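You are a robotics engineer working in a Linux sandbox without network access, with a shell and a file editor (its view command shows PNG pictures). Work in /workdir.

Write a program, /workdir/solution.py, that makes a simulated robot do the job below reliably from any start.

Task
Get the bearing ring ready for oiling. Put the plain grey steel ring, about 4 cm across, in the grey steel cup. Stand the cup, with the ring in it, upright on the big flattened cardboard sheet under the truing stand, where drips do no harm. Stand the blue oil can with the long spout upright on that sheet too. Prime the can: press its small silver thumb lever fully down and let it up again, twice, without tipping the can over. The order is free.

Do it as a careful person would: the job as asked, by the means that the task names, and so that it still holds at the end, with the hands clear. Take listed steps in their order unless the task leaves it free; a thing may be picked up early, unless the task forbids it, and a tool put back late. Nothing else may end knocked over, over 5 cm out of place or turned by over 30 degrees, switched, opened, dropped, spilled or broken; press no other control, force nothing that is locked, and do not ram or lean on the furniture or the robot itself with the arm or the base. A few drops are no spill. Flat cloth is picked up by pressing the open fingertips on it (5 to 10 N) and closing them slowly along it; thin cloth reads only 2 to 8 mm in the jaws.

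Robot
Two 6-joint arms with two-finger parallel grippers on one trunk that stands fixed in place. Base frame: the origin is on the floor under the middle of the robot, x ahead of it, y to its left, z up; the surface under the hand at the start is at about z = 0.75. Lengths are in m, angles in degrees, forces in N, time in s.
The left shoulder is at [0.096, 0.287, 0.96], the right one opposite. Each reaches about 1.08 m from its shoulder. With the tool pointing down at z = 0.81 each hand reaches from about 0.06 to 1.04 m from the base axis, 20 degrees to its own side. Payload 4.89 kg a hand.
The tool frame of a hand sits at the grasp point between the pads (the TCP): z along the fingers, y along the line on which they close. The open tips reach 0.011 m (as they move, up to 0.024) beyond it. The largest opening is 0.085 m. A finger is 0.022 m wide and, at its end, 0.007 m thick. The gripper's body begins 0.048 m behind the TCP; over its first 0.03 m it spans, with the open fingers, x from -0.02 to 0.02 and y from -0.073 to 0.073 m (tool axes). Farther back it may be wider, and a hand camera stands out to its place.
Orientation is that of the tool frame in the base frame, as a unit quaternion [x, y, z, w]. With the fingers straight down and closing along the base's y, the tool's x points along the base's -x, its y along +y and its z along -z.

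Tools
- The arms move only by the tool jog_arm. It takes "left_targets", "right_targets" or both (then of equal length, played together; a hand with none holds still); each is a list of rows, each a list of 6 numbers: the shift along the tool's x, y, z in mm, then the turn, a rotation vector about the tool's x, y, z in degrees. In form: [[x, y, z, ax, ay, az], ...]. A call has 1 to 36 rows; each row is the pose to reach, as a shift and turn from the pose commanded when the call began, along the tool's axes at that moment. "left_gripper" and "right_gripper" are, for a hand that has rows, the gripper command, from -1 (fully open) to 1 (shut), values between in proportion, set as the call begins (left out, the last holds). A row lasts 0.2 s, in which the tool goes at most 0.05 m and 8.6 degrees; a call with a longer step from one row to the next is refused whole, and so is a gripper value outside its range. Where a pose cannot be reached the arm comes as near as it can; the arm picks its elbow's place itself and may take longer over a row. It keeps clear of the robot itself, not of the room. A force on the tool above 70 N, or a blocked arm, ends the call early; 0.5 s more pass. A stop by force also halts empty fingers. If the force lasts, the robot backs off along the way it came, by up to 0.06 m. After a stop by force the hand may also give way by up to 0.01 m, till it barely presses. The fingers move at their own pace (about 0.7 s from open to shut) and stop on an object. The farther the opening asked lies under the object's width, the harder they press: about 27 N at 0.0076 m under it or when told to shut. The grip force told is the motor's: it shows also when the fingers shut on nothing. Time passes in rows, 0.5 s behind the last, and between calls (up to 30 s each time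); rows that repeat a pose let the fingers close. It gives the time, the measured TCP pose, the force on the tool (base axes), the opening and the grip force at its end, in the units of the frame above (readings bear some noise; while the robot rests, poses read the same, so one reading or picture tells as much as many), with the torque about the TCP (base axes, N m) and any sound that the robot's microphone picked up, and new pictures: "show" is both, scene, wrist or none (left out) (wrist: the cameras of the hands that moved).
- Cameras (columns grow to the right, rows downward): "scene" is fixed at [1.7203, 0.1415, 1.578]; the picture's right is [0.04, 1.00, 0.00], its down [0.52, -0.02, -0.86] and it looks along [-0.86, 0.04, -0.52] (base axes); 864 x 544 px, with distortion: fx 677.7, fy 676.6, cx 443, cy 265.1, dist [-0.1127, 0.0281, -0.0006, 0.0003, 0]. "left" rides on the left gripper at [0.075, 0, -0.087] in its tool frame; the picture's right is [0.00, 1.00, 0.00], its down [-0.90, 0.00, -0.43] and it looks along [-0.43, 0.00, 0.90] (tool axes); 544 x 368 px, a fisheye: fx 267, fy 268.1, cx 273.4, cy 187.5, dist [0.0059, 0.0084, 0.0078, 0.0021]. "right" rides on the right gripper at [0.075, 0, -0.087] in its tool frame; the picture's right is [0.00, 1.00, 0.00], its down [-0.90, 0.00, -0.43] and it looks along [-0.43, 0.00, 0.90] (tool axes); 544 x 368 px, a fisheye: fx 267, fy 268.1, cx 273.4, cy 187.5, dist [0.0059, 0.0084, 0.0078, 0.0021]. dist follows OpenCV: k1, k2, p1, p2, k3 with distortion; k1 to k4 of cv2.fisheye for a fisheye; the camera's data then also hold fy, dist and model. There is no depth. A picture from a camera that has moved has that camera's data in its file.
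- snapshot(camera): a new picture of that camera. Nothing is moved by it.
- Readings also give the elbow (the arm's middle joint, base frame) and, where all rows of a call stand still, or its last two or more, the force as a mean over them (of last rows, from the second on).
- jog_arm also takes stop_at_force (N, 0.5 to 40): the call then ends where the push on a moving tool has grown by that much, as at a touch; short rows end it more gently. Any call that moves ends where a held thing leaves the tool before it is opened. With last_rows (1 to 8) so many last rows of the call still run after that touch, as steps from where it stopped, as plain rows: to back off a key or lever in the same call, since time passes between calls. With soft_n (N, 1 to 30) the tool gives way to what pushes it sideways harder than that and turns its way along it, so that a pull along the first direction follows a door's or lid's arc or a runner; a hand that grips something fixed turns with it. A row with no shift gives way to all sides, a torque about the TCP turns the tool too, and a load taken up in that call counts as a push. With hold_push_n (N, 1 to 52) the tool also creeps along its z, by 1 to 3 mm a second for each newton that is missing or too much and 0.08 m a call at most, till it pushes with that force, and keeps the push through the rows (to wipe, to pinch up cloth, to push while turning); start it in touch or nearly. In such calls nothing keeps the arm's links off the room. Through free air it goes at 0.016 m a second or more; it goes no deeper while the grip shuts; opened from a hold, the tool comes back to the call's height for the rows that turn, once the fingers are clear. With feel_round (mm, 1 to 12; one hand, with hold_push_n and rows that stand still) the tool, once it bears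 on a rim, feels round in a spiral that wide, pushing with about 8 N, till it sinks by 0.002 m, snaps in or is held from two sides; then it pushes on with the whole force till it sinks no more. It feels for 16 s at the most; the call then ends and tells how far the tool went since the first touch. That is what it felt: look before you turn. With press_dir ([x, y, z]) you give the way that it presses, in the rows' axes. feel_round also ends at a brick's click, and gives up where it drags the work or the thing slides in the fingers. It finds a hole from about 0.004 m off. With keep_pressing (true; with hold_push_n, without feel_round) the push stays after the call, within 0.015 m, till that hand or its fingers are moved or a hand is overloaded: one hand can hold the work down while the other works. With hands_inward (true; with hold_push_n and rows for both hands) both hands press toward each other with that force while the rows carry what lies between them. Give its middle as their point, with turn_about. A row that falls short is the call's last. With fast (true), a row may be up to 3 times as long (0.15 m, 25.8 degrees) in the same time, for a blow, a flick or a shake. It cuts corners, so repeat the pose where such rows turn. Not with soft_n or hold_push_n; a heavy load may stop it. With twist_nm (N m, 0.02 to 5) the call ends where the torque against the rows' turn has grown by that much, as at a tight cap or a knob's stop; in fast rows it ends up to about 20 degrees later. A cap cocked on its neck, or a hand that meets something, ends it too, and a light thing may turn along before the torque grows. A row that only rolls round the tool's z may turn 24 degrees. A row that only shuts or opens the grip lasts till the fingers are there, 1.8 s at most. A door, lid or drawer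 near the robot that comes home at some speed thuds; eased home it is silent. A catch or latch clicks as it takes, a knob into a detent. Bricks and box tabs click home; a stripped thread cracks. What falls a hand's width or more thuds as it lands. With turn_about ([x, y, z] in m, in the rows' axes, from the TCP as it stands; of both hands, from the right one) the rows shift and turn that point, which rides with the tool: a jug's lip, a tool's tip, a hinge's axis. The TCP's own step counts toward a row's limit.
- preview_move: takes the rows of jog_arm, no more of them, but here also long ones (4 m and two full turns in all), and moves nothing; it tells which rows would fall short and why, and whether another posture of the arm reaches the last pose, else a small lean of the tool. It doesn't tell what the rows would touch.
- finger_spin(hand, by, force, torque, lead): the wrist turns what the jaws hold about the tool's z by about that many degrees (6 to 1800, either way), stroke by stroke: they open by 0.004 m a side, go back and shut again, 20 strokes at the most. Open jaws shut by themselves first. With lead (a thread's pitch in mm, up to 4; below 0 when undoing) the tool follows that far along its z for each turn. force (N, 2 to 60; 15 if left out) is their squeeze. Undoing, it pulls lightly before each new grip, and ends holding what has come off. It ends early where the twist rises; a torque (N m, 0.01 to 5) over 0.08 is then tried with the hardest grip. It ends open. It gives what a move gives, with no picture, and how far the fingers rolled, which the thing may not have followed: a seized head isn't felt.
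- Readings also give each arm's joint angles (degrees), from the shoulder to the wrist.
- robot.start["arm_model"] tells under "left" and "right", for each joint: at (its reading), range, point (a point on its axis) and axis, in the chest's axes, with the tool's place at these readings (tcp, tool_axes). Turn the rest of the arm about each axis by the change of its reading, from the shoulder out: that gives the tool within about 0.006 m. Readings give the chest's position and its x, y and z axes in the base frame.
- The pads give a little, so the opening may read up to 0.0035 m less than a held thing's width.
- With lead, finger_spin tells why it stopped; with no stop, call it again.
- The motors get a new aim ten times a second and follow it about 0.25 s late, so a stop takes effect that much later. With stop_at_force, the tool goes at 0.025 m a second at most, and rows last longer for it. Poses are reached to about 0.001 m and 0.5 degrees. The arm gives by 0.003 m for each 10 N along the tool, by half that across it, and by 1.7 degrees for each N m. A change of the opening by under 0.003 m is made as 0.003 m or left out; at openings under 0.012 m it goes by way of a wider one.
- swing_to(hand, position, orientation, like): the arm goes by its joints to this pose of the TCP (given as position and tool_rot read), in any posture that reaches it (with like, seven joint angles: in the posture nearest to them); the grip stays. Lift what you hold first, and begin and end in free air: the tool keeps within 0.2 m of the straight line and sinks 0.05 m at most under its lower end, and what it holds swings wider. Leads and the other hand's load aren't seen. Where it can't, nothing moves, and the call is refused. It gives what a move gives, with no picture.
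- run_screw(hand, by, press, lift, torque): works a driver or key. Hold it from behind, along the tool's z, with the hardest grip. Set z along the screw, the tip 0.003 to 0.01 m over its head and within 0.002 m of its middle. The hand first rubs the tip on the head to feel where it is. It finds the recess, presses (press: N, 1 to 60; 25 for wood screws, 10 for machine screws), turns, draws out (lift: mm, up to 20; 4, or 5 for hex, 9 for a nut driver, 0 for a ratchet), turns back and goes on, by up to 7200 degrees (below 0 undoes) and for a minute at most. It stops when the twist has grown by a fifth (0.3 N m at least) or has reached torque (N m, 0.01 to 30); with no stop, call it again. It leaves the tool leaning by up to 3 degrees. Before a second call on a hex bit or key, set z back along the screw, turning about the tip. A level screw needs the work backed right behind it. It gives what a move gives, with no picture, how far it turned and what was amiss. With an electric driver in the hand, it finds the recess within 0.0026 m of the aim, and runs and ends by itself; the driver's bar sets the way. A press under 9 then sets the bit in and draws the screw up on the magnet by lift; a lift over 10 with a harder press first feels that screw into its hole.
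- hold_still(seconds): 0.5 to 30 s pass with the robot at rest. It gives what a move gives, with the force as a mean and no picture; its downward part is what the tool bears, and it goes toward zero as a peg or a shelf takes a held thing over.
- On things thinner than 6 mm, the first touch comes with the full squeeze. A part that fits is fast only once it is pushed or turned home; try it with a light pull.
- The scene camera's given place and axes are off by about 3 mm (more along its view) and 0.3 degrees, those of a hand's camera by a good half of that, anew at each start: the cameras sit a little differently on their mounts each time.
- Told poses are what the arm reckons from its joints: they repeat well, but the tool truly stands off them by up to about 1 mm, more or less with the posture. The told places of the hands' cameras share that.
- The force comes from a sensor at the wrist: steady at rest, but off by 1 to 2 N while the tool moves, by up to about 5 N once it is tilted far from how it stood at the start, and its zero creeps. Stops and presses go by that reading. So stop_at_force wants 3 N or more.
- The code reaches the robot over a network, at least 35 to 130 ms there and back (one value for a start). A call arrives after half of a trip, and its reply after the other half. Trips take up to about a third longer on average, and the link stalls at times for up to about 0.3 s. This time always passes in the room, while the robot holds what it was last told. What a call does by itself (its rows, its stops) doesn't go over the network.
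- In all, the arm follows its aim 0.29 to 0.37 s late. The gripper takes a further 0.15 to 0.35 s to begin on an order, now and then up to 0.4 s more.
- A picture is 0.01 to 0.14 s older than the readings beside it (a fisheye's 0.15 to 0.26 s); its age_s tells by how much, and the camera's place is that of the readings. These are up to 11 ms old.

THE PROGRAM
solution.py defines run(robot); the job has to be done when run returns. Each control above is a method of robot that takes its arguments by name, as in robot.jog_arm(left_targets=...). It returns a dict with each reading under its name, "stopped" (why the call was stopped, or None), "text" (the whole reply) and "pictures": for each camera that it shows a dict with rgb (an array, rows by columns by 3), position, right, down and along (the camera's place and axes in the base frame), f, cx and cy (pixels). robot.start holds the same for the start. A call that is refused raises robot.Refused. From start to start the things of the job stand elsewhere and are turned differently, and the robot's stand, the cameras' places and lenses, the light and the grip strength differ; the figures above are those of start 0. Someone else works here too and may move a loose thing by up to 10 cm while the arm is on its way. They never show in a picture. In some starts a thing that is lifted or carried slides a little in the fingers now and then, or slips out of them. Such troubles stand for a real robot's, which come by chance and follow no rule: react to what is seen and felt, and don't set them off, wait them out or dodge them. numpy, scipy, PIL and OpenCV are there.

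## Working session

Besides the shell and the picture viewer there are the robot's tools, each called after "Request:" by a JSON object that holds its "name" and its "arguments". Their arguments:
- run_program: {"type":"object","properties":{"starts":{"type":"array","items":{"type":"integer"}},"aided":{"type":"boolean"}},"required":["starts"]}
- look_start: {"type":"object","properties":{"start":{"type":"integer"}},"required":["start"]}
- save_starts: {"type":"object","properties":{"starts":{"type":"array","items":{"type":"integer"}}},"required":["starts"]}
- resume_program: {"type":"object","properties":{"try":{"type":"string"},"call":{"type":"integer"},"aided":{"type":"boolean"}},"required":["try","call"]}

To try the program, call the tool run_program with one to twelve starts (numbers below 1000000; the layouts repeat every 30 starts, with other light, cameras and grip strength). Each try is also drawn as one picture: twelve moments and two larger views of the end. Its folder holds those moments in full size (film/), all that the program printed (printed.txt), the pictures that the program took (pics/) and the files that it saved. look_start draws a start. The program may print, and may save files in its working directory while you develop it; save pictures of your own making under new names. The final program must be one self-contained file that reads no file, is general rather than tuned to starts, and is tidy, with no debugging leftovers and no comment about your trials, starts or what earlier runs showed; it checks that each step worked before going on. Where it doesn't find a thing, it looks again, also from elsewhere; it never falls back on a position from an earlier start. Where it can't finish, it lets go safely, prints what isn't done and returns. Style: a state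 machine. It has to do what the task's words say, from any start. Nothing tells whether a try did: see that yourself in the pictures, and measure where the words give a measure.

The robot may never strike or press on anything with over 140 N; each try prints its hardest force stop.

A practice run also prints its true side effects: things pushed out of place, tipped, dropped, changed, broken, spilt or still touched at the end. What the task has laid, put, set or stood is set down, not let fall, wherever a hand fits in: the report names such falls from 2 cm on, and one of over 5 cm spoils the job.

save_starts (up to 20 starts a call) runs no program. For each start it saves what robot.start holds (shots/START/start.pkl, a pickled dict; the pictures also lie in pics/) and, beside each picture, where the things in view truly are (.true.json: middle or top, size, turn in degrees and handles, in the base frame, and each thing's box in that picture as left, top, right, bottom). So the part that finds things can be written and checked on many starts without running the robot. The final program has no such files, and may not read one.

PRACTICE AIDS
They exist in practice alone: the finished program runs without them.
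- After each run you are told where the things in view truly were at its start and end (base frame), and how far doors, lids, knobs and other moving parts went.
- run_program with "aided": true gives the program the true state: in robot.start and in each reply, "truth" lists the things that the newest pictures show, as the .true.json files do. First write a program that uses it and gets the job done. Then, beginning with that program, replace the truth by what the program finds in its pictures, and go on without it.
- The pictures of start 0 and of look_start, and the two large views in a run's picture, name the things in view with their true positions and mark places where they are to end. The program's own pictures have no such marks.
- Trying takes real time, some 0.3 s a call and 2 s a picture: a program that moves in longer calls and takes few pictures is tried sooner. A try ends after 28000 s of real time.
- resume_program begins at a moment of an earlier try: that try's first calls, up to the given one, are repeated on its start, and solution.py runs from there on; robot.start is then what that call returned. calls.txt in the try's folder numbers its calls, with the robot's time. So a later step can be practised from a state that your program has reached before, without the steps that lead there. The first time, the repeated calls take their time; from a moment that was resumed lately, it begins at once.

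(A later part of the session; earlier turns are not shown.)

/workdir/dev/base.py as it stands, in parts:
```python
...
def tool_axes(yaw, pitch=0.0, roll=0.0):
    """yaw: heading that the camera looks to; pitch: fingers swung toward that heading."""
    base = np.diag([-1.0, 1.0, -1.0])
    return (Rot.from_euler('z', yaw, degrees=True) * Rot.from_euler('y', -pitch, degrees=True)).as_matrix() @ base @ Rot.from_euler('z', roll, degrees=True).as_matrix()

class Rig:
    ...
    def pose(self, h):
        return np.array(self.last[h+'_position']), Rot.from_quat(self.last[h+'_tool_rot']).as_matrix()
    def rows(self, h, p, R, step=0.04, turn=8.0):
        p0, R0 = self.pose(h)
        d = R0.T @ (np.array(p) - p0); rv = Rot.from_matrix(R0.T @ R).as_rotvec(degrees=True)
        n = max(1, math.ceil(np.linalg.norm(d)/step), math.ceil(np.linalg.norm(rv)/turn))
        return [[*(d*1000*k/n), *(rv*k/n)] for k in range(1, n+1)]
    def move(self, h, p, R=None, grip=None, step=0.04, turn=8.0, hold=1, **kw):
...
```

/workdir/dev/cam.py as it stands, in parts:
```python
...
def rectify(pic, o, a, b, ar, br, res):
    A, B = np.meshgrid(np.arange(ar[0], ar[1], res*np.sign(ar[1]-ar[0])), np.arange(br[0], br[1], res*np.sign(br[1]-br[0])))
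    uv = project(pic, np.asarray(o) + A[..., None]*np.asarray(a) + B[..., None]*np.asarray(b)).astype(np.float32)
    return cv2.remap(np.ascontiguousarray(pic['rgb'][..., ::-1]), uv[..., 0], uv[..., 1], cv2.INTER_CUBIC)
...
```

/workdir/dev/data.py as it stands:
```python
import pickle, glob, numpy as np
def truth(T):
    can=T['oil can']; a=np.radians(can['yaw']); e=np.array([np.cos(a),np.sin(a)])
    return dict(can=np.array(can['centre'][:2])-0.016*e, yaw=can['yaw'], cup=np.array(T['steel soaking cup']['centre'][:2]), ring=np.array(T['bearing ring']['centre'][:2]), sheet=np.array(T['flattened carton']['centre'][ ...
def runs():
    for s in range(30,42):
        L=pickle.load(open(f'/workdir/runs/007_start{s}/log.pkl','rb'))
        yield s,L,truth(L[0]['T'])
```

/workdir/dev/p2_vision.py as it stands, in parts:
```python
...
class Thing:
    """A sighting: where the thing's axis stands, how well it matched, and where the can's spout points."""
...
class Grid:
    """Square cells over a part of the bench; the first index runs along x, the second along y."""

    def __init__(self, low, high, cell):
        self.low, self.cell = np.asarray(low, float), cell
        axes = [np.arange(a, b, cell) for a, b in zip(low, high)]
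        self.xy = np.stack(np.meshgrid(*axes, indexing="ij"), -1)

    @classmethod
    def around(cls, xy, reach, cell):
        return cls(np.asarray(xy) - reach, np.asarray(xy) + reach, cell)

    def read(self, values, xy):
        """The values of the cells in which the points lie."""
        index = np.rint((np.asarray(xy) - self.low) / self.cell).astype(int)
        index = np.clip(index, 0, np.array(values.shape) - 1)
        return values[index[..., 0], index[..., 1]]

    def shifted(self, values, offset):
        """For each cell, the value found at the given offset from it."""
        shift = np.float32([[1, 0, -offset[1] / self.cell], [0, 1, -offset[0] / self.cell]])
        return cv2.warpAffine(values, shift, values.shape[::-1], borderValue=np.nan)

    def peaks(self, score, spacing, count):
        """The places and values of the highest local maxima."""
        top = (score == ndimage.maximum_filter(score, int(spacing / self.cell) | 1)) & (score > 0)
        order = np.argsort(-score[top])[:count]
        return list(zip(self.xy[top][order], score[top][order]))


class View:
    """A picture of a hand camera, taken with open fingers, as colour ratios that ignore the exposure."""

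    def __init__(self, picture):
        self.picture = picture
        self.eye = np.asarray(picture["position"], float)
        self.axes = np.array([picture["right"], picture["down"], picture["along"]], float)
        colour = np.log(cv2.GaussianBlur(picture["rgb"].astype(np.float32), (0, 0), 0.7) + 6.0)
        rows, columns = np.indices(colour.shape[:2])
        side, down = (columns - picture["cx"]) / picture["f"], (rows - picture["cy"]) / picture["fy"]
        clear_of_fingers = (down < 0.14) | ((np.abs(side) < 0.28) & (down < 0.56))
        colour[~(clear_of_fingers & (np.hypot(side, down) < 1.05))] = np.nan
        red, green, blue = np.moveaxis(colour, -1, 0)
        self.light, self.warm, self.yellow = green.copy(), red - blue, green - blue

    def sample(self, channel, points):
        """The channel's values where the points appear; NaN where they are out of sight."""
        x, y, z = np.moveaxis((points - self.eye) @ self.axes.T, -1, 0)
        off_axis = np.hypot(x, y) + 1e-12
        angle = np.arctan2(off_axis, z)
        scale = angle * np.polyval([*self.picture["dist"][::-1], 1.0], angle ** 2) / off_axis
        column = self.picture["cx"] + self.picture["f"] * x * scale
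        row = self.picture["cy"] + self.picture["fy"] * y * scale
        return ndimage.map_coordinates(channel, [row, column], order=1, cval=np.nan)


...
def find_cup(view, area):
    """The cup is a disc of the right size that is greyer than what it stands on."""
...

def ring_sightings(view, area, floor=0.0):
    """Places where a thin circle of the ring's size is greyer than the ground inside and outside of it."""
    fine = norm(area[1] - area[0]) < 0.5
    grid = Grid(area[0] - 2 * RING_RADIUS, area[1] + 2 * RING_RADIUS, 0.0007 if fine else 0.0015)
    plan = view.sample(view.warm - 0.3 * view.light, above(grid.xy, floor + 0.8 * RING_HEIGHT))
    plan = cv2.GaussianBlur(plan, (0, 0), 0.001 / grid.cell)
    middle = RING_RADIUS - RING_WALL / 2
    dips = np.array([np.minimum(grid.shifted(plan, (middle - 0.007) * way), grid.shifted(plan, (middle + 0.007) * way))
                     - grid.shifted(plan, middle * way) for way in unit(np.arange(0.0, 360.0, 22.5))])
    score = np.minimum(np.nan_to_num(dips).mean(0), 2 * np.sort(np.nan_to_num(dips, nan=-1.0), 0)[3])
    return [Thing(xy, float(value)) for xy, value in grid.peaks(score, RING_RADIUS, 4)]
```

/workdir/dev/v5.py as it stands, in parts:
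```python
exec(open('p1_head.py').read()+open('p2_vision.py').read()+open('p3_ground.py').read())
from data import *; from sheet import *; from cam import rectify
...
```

```bash
cd /workdir; cat dev/e4.py; tail -5 runs/008_start0/calls.txt; ls runs/008_start0 runs/006_start0; cat runs/006_start0/printed.txt | tail -50
```

```text
def both(g, pl, Rl, pr, Rr):
    a = g.rows('left', pl, Rl); b = g.rows('right', pr, Rr); n = max(len(a), len(b))
    a = [[v*min(k,n)/n for v in a[-1]] for k in range(1,n+3)]; b = [[v*min(k,n)/n for v in b[-1]] for k in range(1,n+3)]
    g.last = g.robot.jog_arm(left_targets=a, right_targets=b)
    if g.last['stopped']: print(g.last['stopped'])
def run(robot):
    g = Rig(robot); T = {t['name']:t for t in robot.start['truth']}
    def snap(h,n):
        g.snap(h,n); T.update({t['name']:t for t in g.snapr['truth']})
    rng = np.random.default_rng(int(robot.start['left_position'][0]*1e4))
    both(g, [0.45,0.36,1.15], tool_axes(0,20), [0.45,-0.10,1.15], tool_axes(0,20))
    snap('left','far'); snap('right','far')
    both(g, [0.42,0.36,1.15], tool_axes(0,-12), [0.42,-0.10,1.15], tool_axes(0,-12))
    snap('left','near'); snap('right','near')
    both(g, [0.42,0.36,1.15], tool_axes(0), [0.36,-0.62,1.15], tool_axes(0))
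    def look(h, name, xy, z, yaw):
        j = rng.normal(0,0.004,2)
        p = g.pose(h)[0]
        g.move(h, [p[0],p[1],max(p[2],1.0)])
        mid = (yaw + g.yaw)/2; g.yaw = yaw
        g.move(h, [(p[0]+xy[0])/2,(p[1]+xy[1])/2,1.03], tool_axes(mid), hold=0)
        g.move(h, [xy[0]+j[0],xy[1]+j[1],max(z,1.0)], tool_axes(yaw), hold=2)
        snap(h,name+'_hi')
        g.move(h, [xy[0]+j[0],xy[1]+j[1],z], tool_axes(yaw), hold=2)
        snap(h,name)
    g.yaw = 0
    can = T['oil can']; e = np.array([math.cos(math.radians(can['yaw'])), math.sin(math.radians(can['yaw']))]); ax = np.array(can['centre'][:2])-0.016*e
    for n,name,z in [('bearing ring','ring',0.85),('steel soaking cup','cup',0.88)]:
        c = np.array(T[n]['centre'][:2])
        d = min(np.linalg.norm(c-ax-e*u) for u in (-0.06,0,0.06,0.12))
        look('left', name, c, z if d>0.125 else 0.96, float(rng.uniform(-60,60)))
    p = g.pose('left')[0]; g.move('left',[p[0],p[1],1.1])
    both(g, [0.36,0.62,1.15], tool_axes(0), [0.42,-0.2,1.15], tool_axes(0))
    g.yaw = 0
    yaw = can['yaw']
    if yaw < -135: yaw += 360
    look('right','can',ax,0.95,float(np.clip(yaw+rng.normal(0,4),-130,195)))
    for l in g.log: l['T'] = T; l.pop('truth')
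    g.save()
156 111.5 s jog_arm
157 113.1 s hold_still
158 115.9 s jog_arm
159 117.7 s jog_arm
160 117.8 s snapshot
runs/006_start0:
calls.txt
film
film.png
log.pkl
pics
printed.txt
solution.py

runs/008_start0:
calls.txt
film
film.png
log.pkl
pics
printed.txt
solution.py
85 0.0853
55 0.0551
45 0.0454
35 0.0353
15 0.0151
0 0.0
move right [ 0.5   -0.2    0.755] err [ 0.     -0.0002  0.0057] stopped in row 15 (right hand): the force on the tool changed by as much as was asked; the commanded pose now lies on the row's line, as far along as the tool got
table 85 [0.5, -0.2002, 0.7607] [0.4, 0.4, 1.5] 0.0853
move right [ 0.5   -0.2    0.755] err [-0.0001 -0.0001  0.0111] stopped in row 12 (right hand): the force on the tool changed by as much as was asked; the commanded pose now lies on the row's line, as far along as the tool got
table 70 [0.4999, -0.2001, 0.7661] [0.1, 0.4, 0.2] 0.0706
move right [ 0.5   -0.2    0.755] err [0.0002 0.0002 0.0149] stopped in row 10 (right hand): the force on the tool changed by as much as was asked; the commanded pose now lies on the row's line, as far along as the tool got
table 55 [0.5002, -0.1998, 0.7699] [0.4, 0.2, 1.3] 0.0551
move right [ 0.5   -0.2    0.755] err [-0.0002 -0.0003  0.0167] stopped in row 9 (right hand): the force on the tool changed by as much as was asked; the commanded pose now lies on the row's line, as far along as the tool got
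table 45 [0.4998, -0.2003, 0.7717] [0.3, 0.6, 1.8] 0.0454
move right [ 0.5   -0.2    0.755] err [-0.0004  0.0002  0.0179] stopped in row 9 (right hand): the force on the tool changed by as much as was asked; the commanded pose now lies on the row's line, as far along as the tool got
table 35 [0.4996, -0.1998, 0.7729] [0.9, 0.0, 1.7] 0.0353
move right [ 0.5   -0.2    0.755] err [ 0.0006 -0.0002  0.0188] stopped in row 8 (right hand): the force on the tool changed by as much as was asked; the commanded pose now lies on the row's line, as far along as the tool got
table 25 [0.5006, -0.2002, 0.7738] [0.8, 0.0, 0.6] 0.0252
move right [ 0.5   -0.2    0.755] err [-0.0006  0.      0.0192] stopped in row 8 (right hand): the force on the tool changed by as much as was asked; the commanded pose now lies on the row's line, as far along as the tool got
table 15 [0.4994, -0.2, 0.7742] [0.9, 0.6, 1.5] 0.0151
```

```bash
cd /workdir/dev; cat > e6.py <<'E'
def run(robot):
    g = Rig(robot); h='left'
    g.last = robot.hold_still(seconds=0.5)
    R=tool_axes(0); pad=np.array([0.73-0.057,0.16])
    def z(): return g.last[h+'_position'][2]
    def rel(dz,**kw):
        g.last=robot.jog_arm(left_targets=[[0,0,dz,0,0,0]]*3,**kw)
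        f=g.last.get(h+'_mean force',g.last[h+'_wrist_force'])
        print('  z %.4f'%z(),f,g.last['stopped'])
    g.move(h,[*pad,0.96],R,grip=1,hold=4); g.move(h,[*pad,0.92],R)
    for k in range(2):
        g.move(h,[*pad,0.895],R,stop_at_force=4,step=0.003); z0=z(); print('touch',z0)
        for i in range(20):
            zb=z(); rel(3)
            if z0-z()>0.012 and zb-z()<0.0009: break
        r=robot.snapshot(camera='left'); print([t for t in r['truth'] if 'can' in t['name']])
        g.move(h,[*pad,0.92],R,step=0.005,hold=2)
        r=robot.snapshot(camera='left'); print([t for t in r['truth'] if 'can' in t['name']])
    g.move(h,[*pad,0.97],R,grip=-1)
    def scan(h):
        for p in ((0.25,0.28),(0.24,0.36),(0.24,0.45),(0.28,0.42),(0.21,0.2),(0.21,0.28)):
            line=''
            for yaw in range(-120,151,30):
                p0,R0=g.pose(h); rows=[]
                for q,yy in (([0.4,0.2,0.97],yaw/2),([*p,0.97],yaw),([*p,0.87],yaw),([*p,0.775],yaw)):
                    rows+=g.rows(h,q,tool_axes(yy),step=10,turn=400)
                t=robot.preview_move(**{h+'_targets':[[float(v) for v in q] for q in rows]})['text']
                line+='.' if t.startswith('every') else 'B' if 'body' in t else 'O' if 'other arm' in t else 'J' if 'joint' in t else '?'
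            print(h,p,line)
    g.move(h,[0.45,0.25,0.97]); scan(h)
    g.move(h,[0.36,0.29,1.42]); h='right'; g.move(h,[0.45,0,0.97]); scan(h)
E
cat base.py e6.py > ../solution.py
```

```text
(no output)
```

Request:
{"name": "resume_program", "arguments": {"try": "008_start0", "call": 160, "aided": true}}

```text
start 0: the program ran to its end; ended at 181 s after 156 calls; force stops 0; side effects: none; picture: runs/009_start0/film.png
truly, at the start (base frame, m): bearing ring middle [0.369, 0.136, 0.753], turned -54.0 degrees; steel soaking cup middle [0.506, 0.212, 0.78], turned 117.0 degrees; flattened carton middle [0.934, 0.377, 0.752], turned -90.0 degrees; oil can middle [0.469, 0.022, 0.837], turned -25.0 degrees; oil can thumb lever middle [0.414, 0.047, 0.873], turned to -0.0 degrees (shut 0.0, open 22.0); right feeler screw middle [0.853, 0.375, 1.021], turned to -0.0 degrees (shut 2160.0, open -1440.0); left feeler screw middle [0.858, 0.469, 1.026], turned to 0.0 degrees (shut 2160.0, open -1440.0); spoke nipple middle [0.876, 0.413, 1.185], turned to -270.0 degrees (shut 720.0, open -900.0); spoke nipple middle [0.9, 0.413, 1.221], turned to -60.0 degrees (shut 720.0, open -900.0); gauge arm middle [0.928, 0.431, 0.917], turned to 0.5 degrees (shut 0.0, open 32.0); purple hanger packet middle [0.797, 0.501, 0.758], turned -174.0 degrees; spoke nipple middle [0.931, 0.406, 1.251], turned to -360.0 degrees (shut 720.0, open -900.0); thick cardboard core middle [0.699, -0.11, 0.787], turned -90.0 degrees; spoke nipple middle [0.603, -0.302, 0.807], turned to 0.0 degrees (shut 720.0, open -900.0)
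truly, at the end (base frame, m): bearing ring middle [0.732, 0.325, 0.761], turned -50.0 degrees; steel soaking cup middle [0.731, 0.325, 0.784], turned 120.0 degrees; flattened carton middle [0.935, 0.377, 0.752], turned -90.0 degrees; oil can middle [0.753, 0.159, 0.841], turned 0.0 degrees; oil can thumb lever middle [0.693, 0.159, 0.877], turned to -0.0 degrees (shut 0.0, open 22.0); thick cardboard core middle [0.699, -0.11, 0.787], turned -90.0 degrees; spoke nipple middle [0.671, -0.249, 0.805], turned to 0.0 degrees (shut 720.0, open -900.0); spoke nipple middle [0.712, -0.235, 0.809], turned to 0.0 degrees (shut 720.0, open -900.0); spoke nipple middle [0.755, -0.231, 0.807], turned to 0.0 degrees (shut 720.0, open -900.0); spoke nipple middle [0.564, -0.379, 0.812], turned to 0.0 degrees (shut 720.0, open -900.0); black seat pin middle [0.788, -0.138, 0.76], turned 136.0 degrees; spoke nipple middle [0.798, -0.236, 0.813], turned to 0.0 degrees (shut 720.0, open -900.0)
truly, parts that move: oil can thumb lever turns from 0 (shut) to 22 (open) degrees: -0 at the start, -0 to 22 on the way, -0 at the end; right feeler screw turns from 2160 (shut) to -1440 (open) degrees: -0 at the start, -0 to -0 on the way, -0 at the end; left feeler screw turns from 2160 (shut) to -1440 (open) degrees: 0 at the start, 0 to 0 on the way, 0 at the end; spoke nipple turns from 720 (shut) to -900 (open) degrees: -270 at the start, -270 to -270 on the way, -270 at the end; spoke nipple turns from 720 (shut) to -900 (open) degrees: -60 at the start, -60 to -60 on the way, -60 at the end; gauge arm turns from 0 (shut) to 32 (open) degrees: 0.5 at the start, 0.5 to 0.8 on the way, 0.8 at the end; spoke nipple turns from 720 (shut) to -900 (open) degrees: -360 at the start, -360 to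 -360 on the way, -360 at the end; spoke nipple turns from 720 (shut) to -900 (open) degrees: 0 at the start, 0 to 0 on the way, 0 at the end
il can', 'centre': [0.749, 0.159, 0.841], 'size': [0.197, 0.078, 0.174], 'yaw': 0.0, 'tilt': 0, 'foot_top_z': [0.754, 0.927]}, {'name': 'oil can thumb lever', 'centre': [0.687, 0.159, 0.862], 'handles': [[0.672, 0.159, 0.863]], 'moves': 'turns', 'axis': [0.01, -1.0, 0.0], 'pivot': [0.726, 0.159, 0.864], 'now': 22.0, 'shut_open': [0.0, 22.0]}]
move left [0.673 0.16  0.92 ] err [ 0.0017  0.0004 -0.0134] None
[{'name': 'oil can', 'centre': [0.747, 0.16, 0.842], 'size': [0.197, 0.078, 0.174], 'yaw': 0.0, 'tilt': 1, 'foot_top_z': [0.753, 0.931]}, {'name': 'oil can thumb lever', 'centre': [0.687, 0.16, 0.877], 'handles': [[0.673, 0.159, 0.882]], 'moves': 'turns', 'axis': [0.01, -1.0, 0.01], 'pivot': [0.724, 0.16, 0.865], 'now': -0.0, 'shut_open': [0.0, 22.0]}]
move left [0.673 0.16  0.895] err [ 0.0014 -0.0001  0.0119] stopped in row 3 (left hand): the force on the tool changed by as much as was asked; the commanded pose now lies on the row's line, as far along as the tool got
touch 0.9069
  z 0.9068 [-0.93, -1.55, 7.81] None
  z 0.9059 [-2.69, -1.51, 10.98] None
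  z 0.9036 [-6.4, -0.18, 14.27] None
  z 0.9015 [-7.43, 0.09, 16.11] None
  z 0.8999 [-8.25, -0.4, 17.71] None
  z 0.8972 [-8.58, -0.4, 19.13] None
  z 0.8946 [-8.63, 0.04, 20.58] None
  z 0.8927 [-7.97, -0.33, 21.88] None
  z 0.8899 [-8.31, 0.75, 23.6] None
  z 0.8894 [-9.87, 0.87, 29.25] None
[{'name': 'oil can', 'centre': [0.752, 0.159, 0.841], 'size': [0.197, 0.078, 0.174], 'yaw': 1.0, 'tilt': 0, 'foot_top_z': [0.754, 0.928]}, {'name': 'oil can thumb lever', 'centre': [0.69, 0.159, 0.862], 'handles': [[0.676, 0.159, 0.863]], 'moves': 'turns', 'axis': [0.01, -1.0, 0.0], 'pivot': [0.729, 0.159, 0.864], 'now': 22.0, 'shut_open': [0.0, 22.0]}]
move left [0.673 0.16  0.92 ] err [ 0.0014  0.0005 -0.0134] None
[{'name': 'oil can', 'centre': [0.751, 0.159, 0.841], 'size': [0.197, 0.078, 0.174], 'yaw': 0.0, 'tilt': 1, 'foot_top_z': [0.753, 0.929]}, {'name': 'oil can thumb lever', 'centre': [0.691, 0.159, 0.877], 'handles': [[0.678, 0.159, 0.883]], 'moves': 'turns', 'axis': [0.01, -1.0, 0.0], 'pivot': [0.728, 0.159, 0.864], 'now': -0.0, 'shut_open': [0.0, 22.0]}]
left (0.25, 0.28) BBBBBBBBBB
left (0.24, 0.36) BBBBBBBBBB
left (0.24, 0.45) BBBBBBBBBB
left (0.28, 0.42) BBBBBBBBBB
left (0.21, 0.2) BBBBBBBBBB
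left (0.21, 0.28) BBBBBBBBBB
right (0.25, 0.28) J.........
right (0.24, 0.36) J.........
right (0.24, 0.45) J.........
right (0.28, 0.42) J.........
right (0.21, 0.2) JBBO..BBB.
right (0.21, 0.28) JOOOOOOOO.
```

```bash
cd /workdir/dev; cat > p1_head.py <<'E'
"""Get the bearing ring ready for oiling.

A state machine surveys the bench with the hand cameras, stands the oil can on the cardboard sheet
and primes it there, lays the ring in the cup, stands the cup on the sheet and inspects the result.
Lengths are in metres and angles in degrees, in the base frame; heights are measured from the bench.
"""
import itertools
import math
from collections import Counter
from dataclasses import dataclass, replace
from enum import Enum, auto

import cv2
import numpy as np
from scipy import ndimage
from scipy.spatial.transform import Rotation

BENCH = 0.75
BENCH_AREA = np.array([(0.16, -0.5), (0.95, 0.8)])
SHEET_THICKNESS = 0.004

RING_HEIGHT, RING_RADIUS, RING_WALL = 0.007, 0.0175, 0.005
CUP_HEIGHT, CUP_RADIUS, CUP_FOOT, CUP_FLOOR = 0.060, 0.0475, 0.040, 0.0035
CAN_SHOULDER, CAN_RADIUS = 0.080, 0.039
# The spout's curve as (distance from the can's axis, height), and how far behind the axis the lever's pad lies.
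SPOUT = np.array([(0.012, 0.135), (0.058, 0.168), (0.095, 0.172), (0.112, 0.164)])
PAD_BEHIND = 0.058

# Each thing as upright cylinders (ahead, aside, radius, bottom, top) about its axis.
SHAPES = {
    "ring": np.array([(0, 0, RING_RADIUS, 0, RING_HEIGHT)]),
    "cup": np.array([(0, 0, CUP_RADIUS, 0, CUP_HEIGHT)]),
    "can": np.array([(0, 0, CAN_RADIUS, 0, 0.085), (0, 0, 0.018, 0.085, 0.14),
                     (-0.035, 0, 0.012, 0.08, 0.13), (-0.063, 0, 0.016, 0.025, 0.135),
                     *((ahead, 0, 0.012, 0.13, 0.175) for ahead in (0.03, 0.05, 0.07, 0.09, 0.11))]),
}


# ---------------------------------------------------------------- geometry

def unit(degrees):
    """Level unit vectors for one or many headings."""
    angle = np.radians(degrees)
    return np.stack([np.cos(angle), np.sin(angle)], -1)


def bearing(vector):
    return np.degrees(np.arctan2(vector[..., 1], vector[..., 0]))


def wrap(degrees):
    return (degrees + 180.0) % 360.0 - 180.0


def norm(vector):
    return np.linalg.norm(vector, axis=-1)


def above(xy, height):
    """Points at a height over the bench."""
    xy = np.asarray(xy, float)
    return np.concatenate([xy, np.broadcast_to(BENCH + np.asarray(height), xy.shape[:-1])[..., None]], -1)


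def around(xy, reach):
    """A square area as its two corners."""
    return np.array([xy - reach, xy + reach])


def placed(shape, xy, heading, foot=0.0):
    """The shape's cylinders as (x, y, radius, bottom, top), at one place or at many."""
    ahead, aside = (unit(np.add(heading, turn))[..., None, :] for turn in (0.0, 90.0))
    centres = xy[..., None, :] + shape[:, :1] * ahead + shape[:, 1:2] * aside
    sizes = shape[:, 2:] + np.multiply.outer(foot, (0, 1, 1))[..., None, :]
    return np.concatenate([centres, np.broadcast_to(sizes, (*centres.shape[:-1], 3))], -1)


def clearance(moving, standing):
    """The least level gap between cylinders that share a height."""
    moving = moving[..., None, :]
    gap = norm(moving[..., :2] - standing[:, :2]) - moving[..., 2] - standing[:, 2]
    passes = np.maximum(moving[..., 3] - standing[:, 4], standing[:, 3] - moving[..., 4]) > 0.008
    return np.where(passes, 1.0, gap).min((-2, -1))


E
python - <<'E'
s=open('p2_vision.py').read()
s=s.replace('''    @classmethod
    def around(cls, xy, reach, cell):
        return cls(np.asarray(xy) - reach, np.asarray(xy) + reach, cell)

''','')
s=s.replace('''    """A picture of a hand camera, taken with open fingers, as colour ratios that ignore the exposure."""

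    def __init__(self, picture):''','''    """A picture of a hand camera, as colour ratios that ignore the exposure; the fingers are left out."""

    def __init__(self, picture, jaws_open=True):''')
s=s.replace('''        clear_of_fingers = (down < 0.14) | ((np.abs(side) < 0.28) & (down < 0.56))
''','''        clear_of_fingers = (down < 0.14) | ((np.abs(side) < 0.28) & (down < 0.56)) if jaws_open else down < 0.03
''')
old=s[s.index('def ring_sightings'):]
new='''def best_circle(view, channel, area, floor, cell):
    """The place in the area where the channel dips most plainly along a thin circle of the ring's size."""
    grid = Grid(area[0] - 2 * RING_RADIUS, area[1] + 2 * RING_RADIUS, cell)
    plan = cv2.GaussianBlur(view.sample(channel, above(grid.xy, floor + 0.8 * RING_HEIGHT)), (0, 0), 0.001 / cell)
    middle = RING_RADIUS - RING_WALL / 2
    dips = np.array([np.minimum(grid.shifted(plan, (middle - 0.007) * way), grid.shifted(plan, (middle + 0.007) * way))
                     - grid.shifted(plan, middle * way) for way in unit(np.arange(0.0, 360.0, 22.5))])
    score = np.minimum(np.nan_to_num(dips).mean(0), 2 * np.sort(np.nan_to_num(dips, nan=-1.0), 0)[3])
    score[((grid.xy < area[0]) | (grid.xy > area[1])).any(-1)] = -1.0
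    return Thing(grid.xy.reshape(-1, 2)[score.argmax()], float(score.max()))


def find_ring(view, area):
    """The ring is a thin circle that is greyer than the ground inside and outside of it."""
    near = norm(area[1] - area[0]) < 0.5
    ring = best_circle(view, view.warm - 0.3 * view.light, area, 0.0, 0.0008 if near else 0.0015)
    return ring if ring.quality > (0.08 if near else 0.06) else None


def find_ring_in_cup(view, cup, level):
    """On the cup's dull floor the ring is a thin light circle."""
    ring = best_circle(view, -view.light, around(cup.xy, CUP_FOOT - RING_RADIUS + 0.003), level + CUP_FLOOR, 0.0008)
    return ring if ring.quality > 0.06 else None


'''
s=s.replace(old,new)
open('p2_vision.py','w').write(s)
E
cat > p3_ground.py <<'E'
class Ground:
    """Where the bench and the cardboard sheet lie bare, from pictures that see the bench ahead of the robot."""

    def __init__(self, views, cylinders):
        self.grid = Grid((0.12, -0.7), (1.1, 1.0), 0.004)
        tones = [self._tones(view, cylinders) for view in views]
        bare = np.any([(yellow > -0.08) & (yellow < 0.14) & (warm > -0.14) & (warm < 0.24) & (light > -0.6)
                       for yellow, warm, light in tones], 0)
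        for x, y, radius, _, _ in cylinders:
            bare |= norm(self.grid.xy - (x, y)) < radius + 0.05
        self.room = self._depth(ndimage.binary_closing(bare))
        sheet = self._sheet(tones)
        self.sheet_room = self._depth(sheet)
        self.sheet_depth = self._depth(ndimage.binary_fill_holes(sheet))

    def _depth(self, mask):
        """Each cell's distance from the outside of the mask."""
        return ndimage.distance_transform_edt(np.pad(mask, 1))[1:-1, 1:-1] * self.grid.cell

    def _tones(self, view, cylinders):
        """The view's colours on the grid, relative to the bench's; NaN where the cylinders hide the ground."""
        hidden = np.zeros(self.grid.xy.shape[:2], bool)
        for x, y, radius, bottom, top in cylinders:
            for scale in 1 / (1 - np.linspace(bottom, top, 5) / (view.eye[2] - BENCH)):
                hidden |= norm(self.grid.xy - view.eye[:2] - scale * ((x, y) - view.eye[:2])) < scale * radius + 0.012
        plans = [cv2.GaussianBlur(view.sample(channel, above(self.grid.xy, 0.002)), (7, 7), 1.2)
                 for channel in (view.yellow, view.warm, view.light)]
        bench = (np.abs(self.grid.xy - (0.48, view.eye[1])) < (0.07, 0.3)).all(-1) & ~hidden
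        return [np.where(hidden, np.nan, plan - np.nanmedian(plan[bench])) for plan in plans]

    def _sheet(self, tones):
        """The sheet is the widest even patch that is yellower than the bench; no view may speak against a cell."""
        seen, against = np.zeros((2, *self.grid.xy.shape[:2]), bool)
        for yellow, _, light in tones:
            depth = self._depth((yellow > 0.05) & (yellow < 0.17) & (light > -0.35))
            if depth.max() > 0.06:
                tone = np.median(yellow[depth > 0.6 * depth.max()])
                seen |= np.isfinite(yellow)
                against |= (yellow < tone - 0.04) | (yellow > tone + 0.05) | (light < -0.45)
        depth = self._depth(seen & ~against)
        labels, _ = ndimage.label(depth > 0.035)
        core = (labels == labels.flat[depth.argmax()]) & (labels > 0)
        return (depth > 0) & (ndimage.distance_transform_edt(~core) * self.grid.cell < 0.045) & core.any()

    @property
    def has_sheet(self):
        """Whether enough of the sheet was seen for two things side by side."""
        return np.count_nonzero((self.sheet_room >= 0.07).any(0)) * self.grid.cell > 0.15

    def on_sheet(self, xy, radius):
        return self.grid.read(self.sheet_depth, xy) >= radius

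    def level(self, xy):
        """The height of the ground at a place."""
        return SHEET_THICKNESS if self.on_sheet(xy, self.grid.cell) else 0.0

    def sheet_spots(self, asides, room):
        """Bare places with that much room along the sheet's near edge, at distances to the left of its bare middle."""
        middle = np.median(self.grid.xy[self.sheet_room >= 0.07][:, 1])
        near_edge = self.grid.xy[self.sheet_room > 0][:, 0].min()
        cells = self.grid.xy[(self.sheet_room >= room) & (self.grid.xy[..., 0] < near_edge + room + 0.04)]
        lanes = (cells[np.abs(cells[:, 1] - middle - aside) < self.grid.cell] for aside in asides)
        return [lane[0] for lane in lanes if len(lane)]

    def bench_spots(self):
        """Bare places on the bench between the two arms."""
        spots = (np.array(xy) for xy in itertools.product((0.43, 0.36), (0.0, 0.1, -0.1, 0.2)))
        return [xy for xy in spots if self.grid.read(self.room, xy) > 0.06]


E
cat > v6.py <<'E'
exec(open('p1_head.py').read()+open('p2_vision.py').read()+open('p3_ground.py').read())
from data import *; from sheet import *; from cam import rectify
import time
ims=[]
for s,L,T in runs():
    V=[View(l['pic']) for l in L[:4]]; t=time.time()
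    g=Ground(V,np.vstack([placed(SHAPES[k],T[k],T['yaw']) for k in ('can','cup','ring')]))
    t=time.time()-t
    im=rectify(L[0]['pic'],[0,0,0.75],[0,1,0],[1,0,0],(-0.7,1.0),(0.12,1.1),0.004)
    im2=rectify(L[3]['pic'],[0,0,0.75],[0,1,0],[1,0,0],(-0.7,1.0),(0.12,1.1),0.004)
    im=np.where(im.sum(-1,keepdims=True)<30,im2,im)[:g.room.shape[0],:g.room.shape[1]].copy()
    im[g.room==0]//=3
    im[(g.sheet_room>0)&(g.sheet_room<0.005)]=(0,255,0)
    im[(g.sheet_room>0.07)]=(255,0,0)
    a=g.sheet_spots((-0.09,-0.06,-0.12),0.08); b=g.sheet_spots((0.07,0.1,0.04),0.07)
    for p in a+b: cv2.circle(im,tuple(int(v) for v in ((p-g.grid.low)/0.004)[::-1]),2,(0,0,255),-1)
    ims.append(im[::-1,::-1].copy())
    print(s,g.has_sheet,np.round(np.array(a)-T['sheet'],3).tolist(),np.round(np.array(b)-T['sheet'],3).tolist(),'%.1f'%t)
sheet(ims,'../view/a.png',4,1.1)
L=pickle.load(open('../runs/008_start0/log.pkl','rb'))
for i,c,o in ((0,(0.506,0.212),1),(1,(0.506,0.212),0),(4,(0.506,0.212),1),(5,(0.506,0.212),1),(8,(0.73,0.325),1),(10,(0.73,0.325),1)):
    v=View(L[i]['pic'],o); cup=find_cup(v,around(np.array(c),0.16)); print(i,cup, cup and best_circle(v,-v.light,around(cup.xy,0.025),0.0035,0.0008))
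for s,L,T in runs():
    o=[]
    for l in L:
        if l['name'].startswith('cup'):
            v=View(l['pic']); cup=find_cup(v,around(T['cup'],0.16)); o.append(round(best_circle(v,-v.light,around(cup.xy,0.025),0.0035,0.0008).quality,3))
    print(s,'empty',o)
E
python v6.py
```

```text
30 True [[-0.202, -0.2], [-0.198, -0.168], [-0.202, -0.228]] [[-0.206, -0.04], [-0.202, -0.012], [-0.206, -0.072]] 0.7
31 True [[-0.202, -0.202], [-0.198, -0.17], [-0.202, -0.23]] [[-0.202, -0.042], [-0.202, -0.014], [-0.202, -0.074]] 0.7
32 True [[-0.198, -0.206], [-0.198, -0.174], [-0.198, -0.234]] [[-0.202, -0.046], [-0.202, -0.018], [-0.202, -0.078]] 0.7
33 True [[-0.202, -0.206], [-0.198, -0.174], [-0.202, -0.234]] [[-0.202, -0.046], [-0.202, -0.018], [-0.202, -0.078]] 0.7
34 True [[-0.2, -0.2], [-0.2, -0.168], [-0.2, -0.228]] [[-0.2, -0.04], [-0.2, -0.012], [-0.2, -0.072]] 0.7
35 True [[-0.202, -0.235], [-0.202, -0.203], [-0.198, -0.259]] [[-0.206, -0.075], [-0.206, -0.047], [-0.206, -0.107]] 0.7
36 True [[-0.198, -0.206], [-0.198, -0.174], [-0.198, -0.234]] [[-0.202, -0.046], [-0.198, -0.018], [-0.202, -0.078]] 0.7Traceback (most recent call last):
  File "/workdir/dev/v6.py", line 18, in <module>
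    print(s,g.has_sheet,np.round(np.array(a)-T['sheet'],3).tolist(),np.round(np.array(b)-T['sheet'],3).tolist(),'%.1f'%t)
                                 ~~~~~~~~~~~^~~~~~~~~~~
ValueError: operands could not be broadcast together with shapes (0,) (2,) 
```

View /workdir/view/a.png

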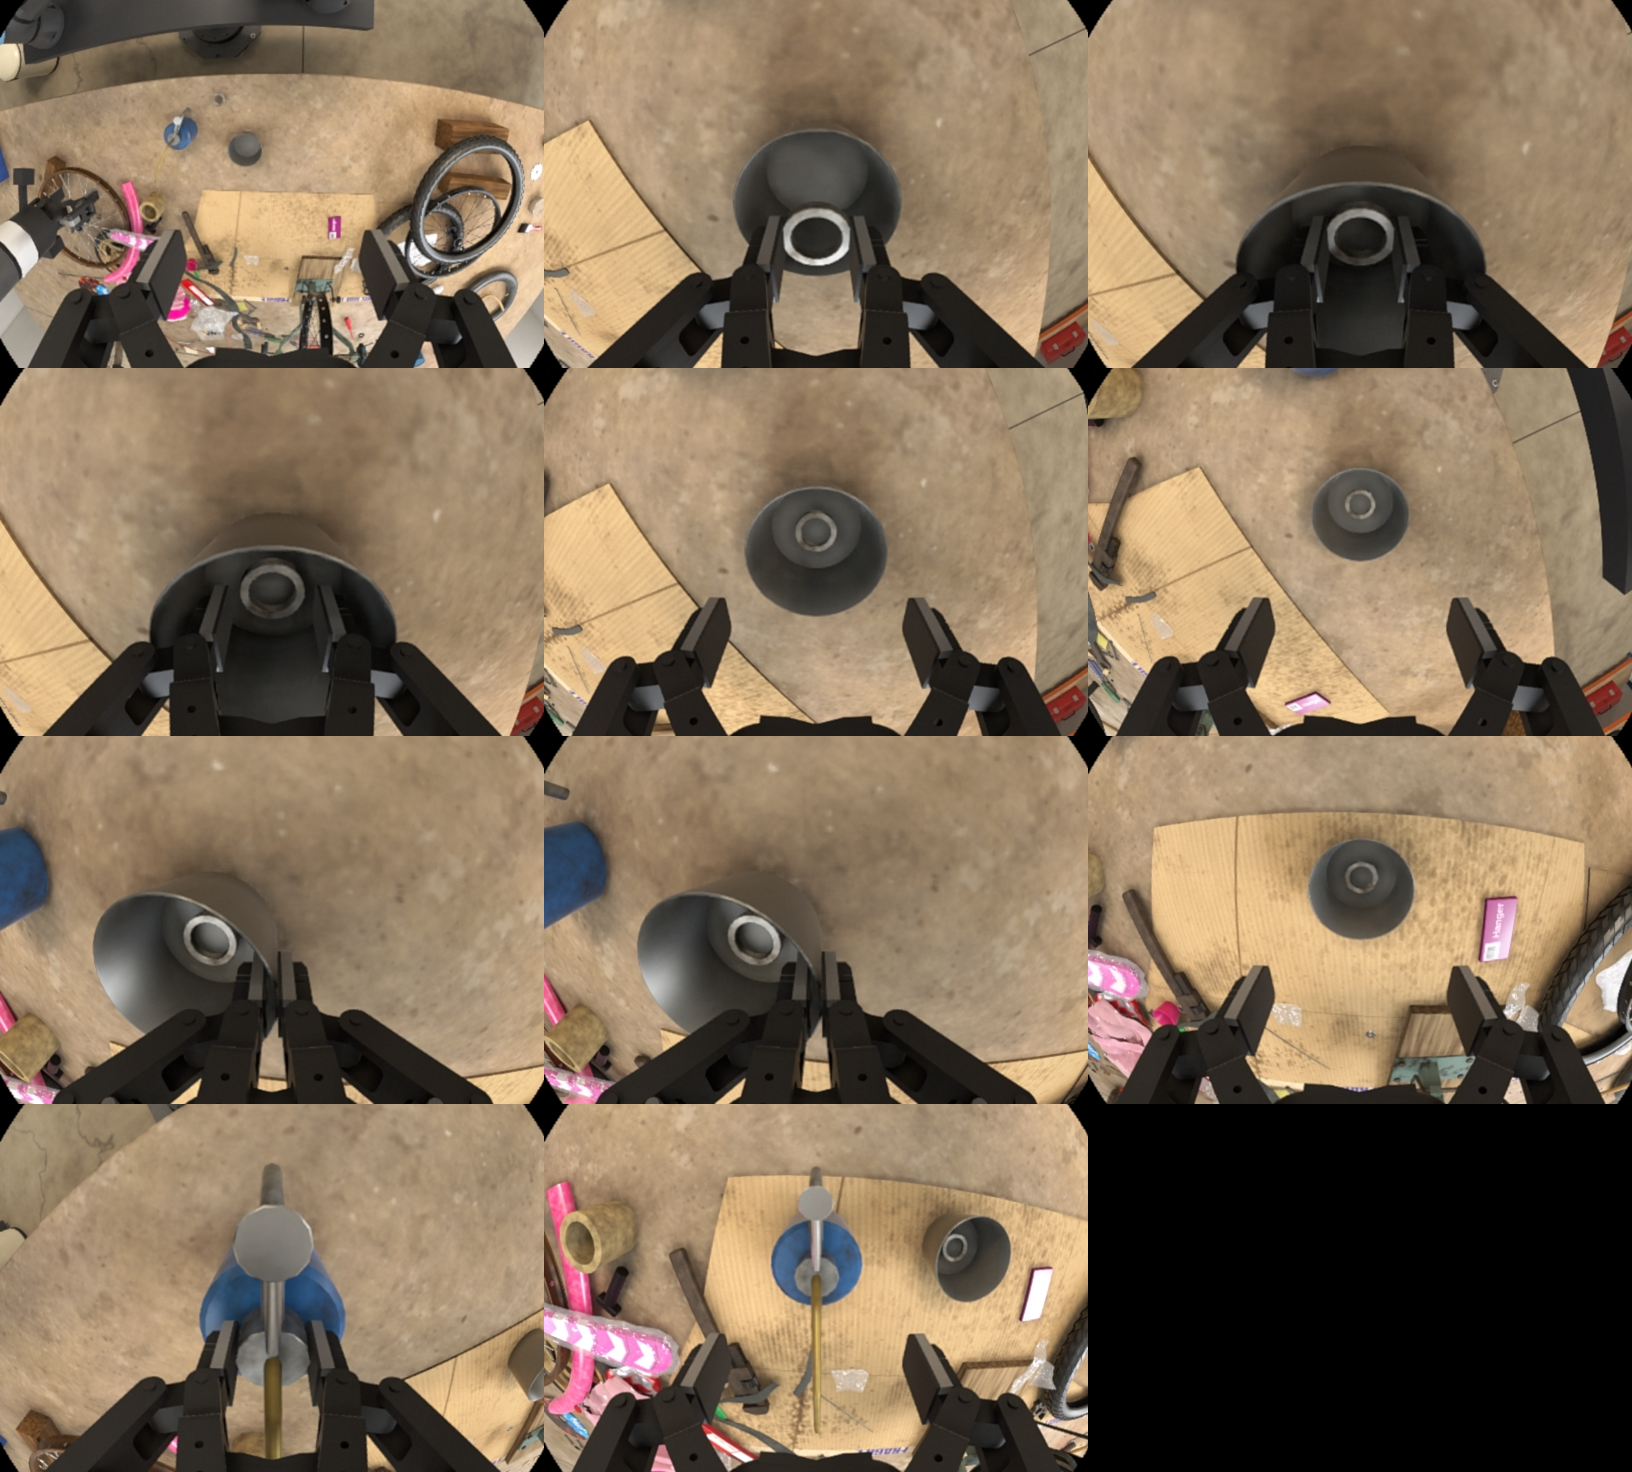

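```bash
cd /workdir/dev; sed -i "s/np.round(np.array(a)-T\['sheet'\],3).tolist(),np.round(np.array(b)-T\['sheet'\],3).tolist()/[np.round(p-T['sheet'],3).tolist() for p in a+b]/" v6.py; python v6.py
```

```text
30 True [[-0.202, -0.2], [-0.198, -0.168], [-0.202, -0.228], [-0.206, -0.04], [-0.202, -0.012], [-0.206, -0.072]] 0.7
31 True [[-0.202, -0.202], [-0.198, -0.17], [-0.202, -0.23], [-0.202, -0.042], [-0.202, -0.014], [-0.202, -0.074]] 0.7
32 True [[-0.198, -0.206], [-0.198, -0.174], [-0.198, -0.234], [-0.202, -0.046], [-0.202, -0.018], [-0.202, -0.078]] 0.7
33 True [[-0.202, -0.206], [-0.198, -0.174], [-0.202, -0.234], [-0.202, -0.046], [-0.202, -0.018], [-0.202, -0.078]] 0.7
34 True [[-0.2, -0.2], [-0.2, -0.168], [-0.2, -0.228], [-0.2, -0.04], [-0.2, -0.012], [-0.2, -0.072]] 0.7
35 True [[-0.202, -0.235], [-0.202, -0.203], [-0.198, -0.259], [-0.206, -0.075], [-0.206, -0.047], [-0.206, -0.107]] 0.7
36 True [[-0.198, -0.206], [-0.198, -0.174], [-0.198, -0.234], [-0.202, -0.046], [-0.198, -0.018], [-0.202, -0.078]] 0.7
37 True [] 0.7
38 True [[-0.198, -0.198], [-0.194, -0.166], [-0.198, -0.226], [-0.198, -0.038], [-0.198, -0.01], [-0.198, -0.07]] 0.7
39 True [] 0.6
40 True [[-0.202, -0.197], [-0.198, -0.169], [-0.198, -0.229], [-0.202, -0.041], [-0.202, -0.013], [-0.202, -0.073]] 0.7
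41 True [[-0.202, -0.199], [-0.202, -0.167], [-0.202, -0.227], [-0.206, -0.039], [-0.206, -0.011], [-0.206, -0.071]] 0.6
0 Thing(xy=array([0.50033015, 0.21121444]), quality=1.0, heading=0.0) Thing(xy=array([0.48193015, 0.19921444]), quality=-0.04870319366455078, heading=0.0)
1 None None
4 Thing(xy=array([0.5068086 , 0.21213919]), quality=1.0, heading=0.0) Thing(xy=array([0.5076086 , 0.21293919]), quality=0.35243627429008484, heading=0.0)
5 Thing(xy=array([0.50629645, 0.21114525]), quality=1.0, heading=0.0) Thing(xy=array([0.50709645, 0.21194525]), quality=0.30105260014533997, heading=0.0)
8 Thing(xy=array([0.73129167, 0.32360247]), quality=1.0, heading=0.0) Thing(xy=array([0.73209167, 0.32360247]), quality=0.4014892578125, heading=0.0)
10 Thing(xy=array([0.73117144, 0.3259351 ]), quality=1.0, heading=0.0) Thing(xy=array([0.73197144, 0.3267351 ]), quality=0.5189623236656189, heading=0.0)
30 empty [-0.073, -0.056]
31 empty [-0.059, -0.02]
32 empty [-0.093, -0.064]
33 empty [-0.059, -0.04]
34 empty [-0.029, -0.023]
35 empty [-0.104, -0.059]
36 empty [-0.081, -0.047]
37 empty [-0.055, -0.023]
38 empty [-0.063, -0.052]
39 empty [-0.127, -0.091]
40 empty [-0.055, -0.008]
41 empty [-0.067, -0.019]
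```

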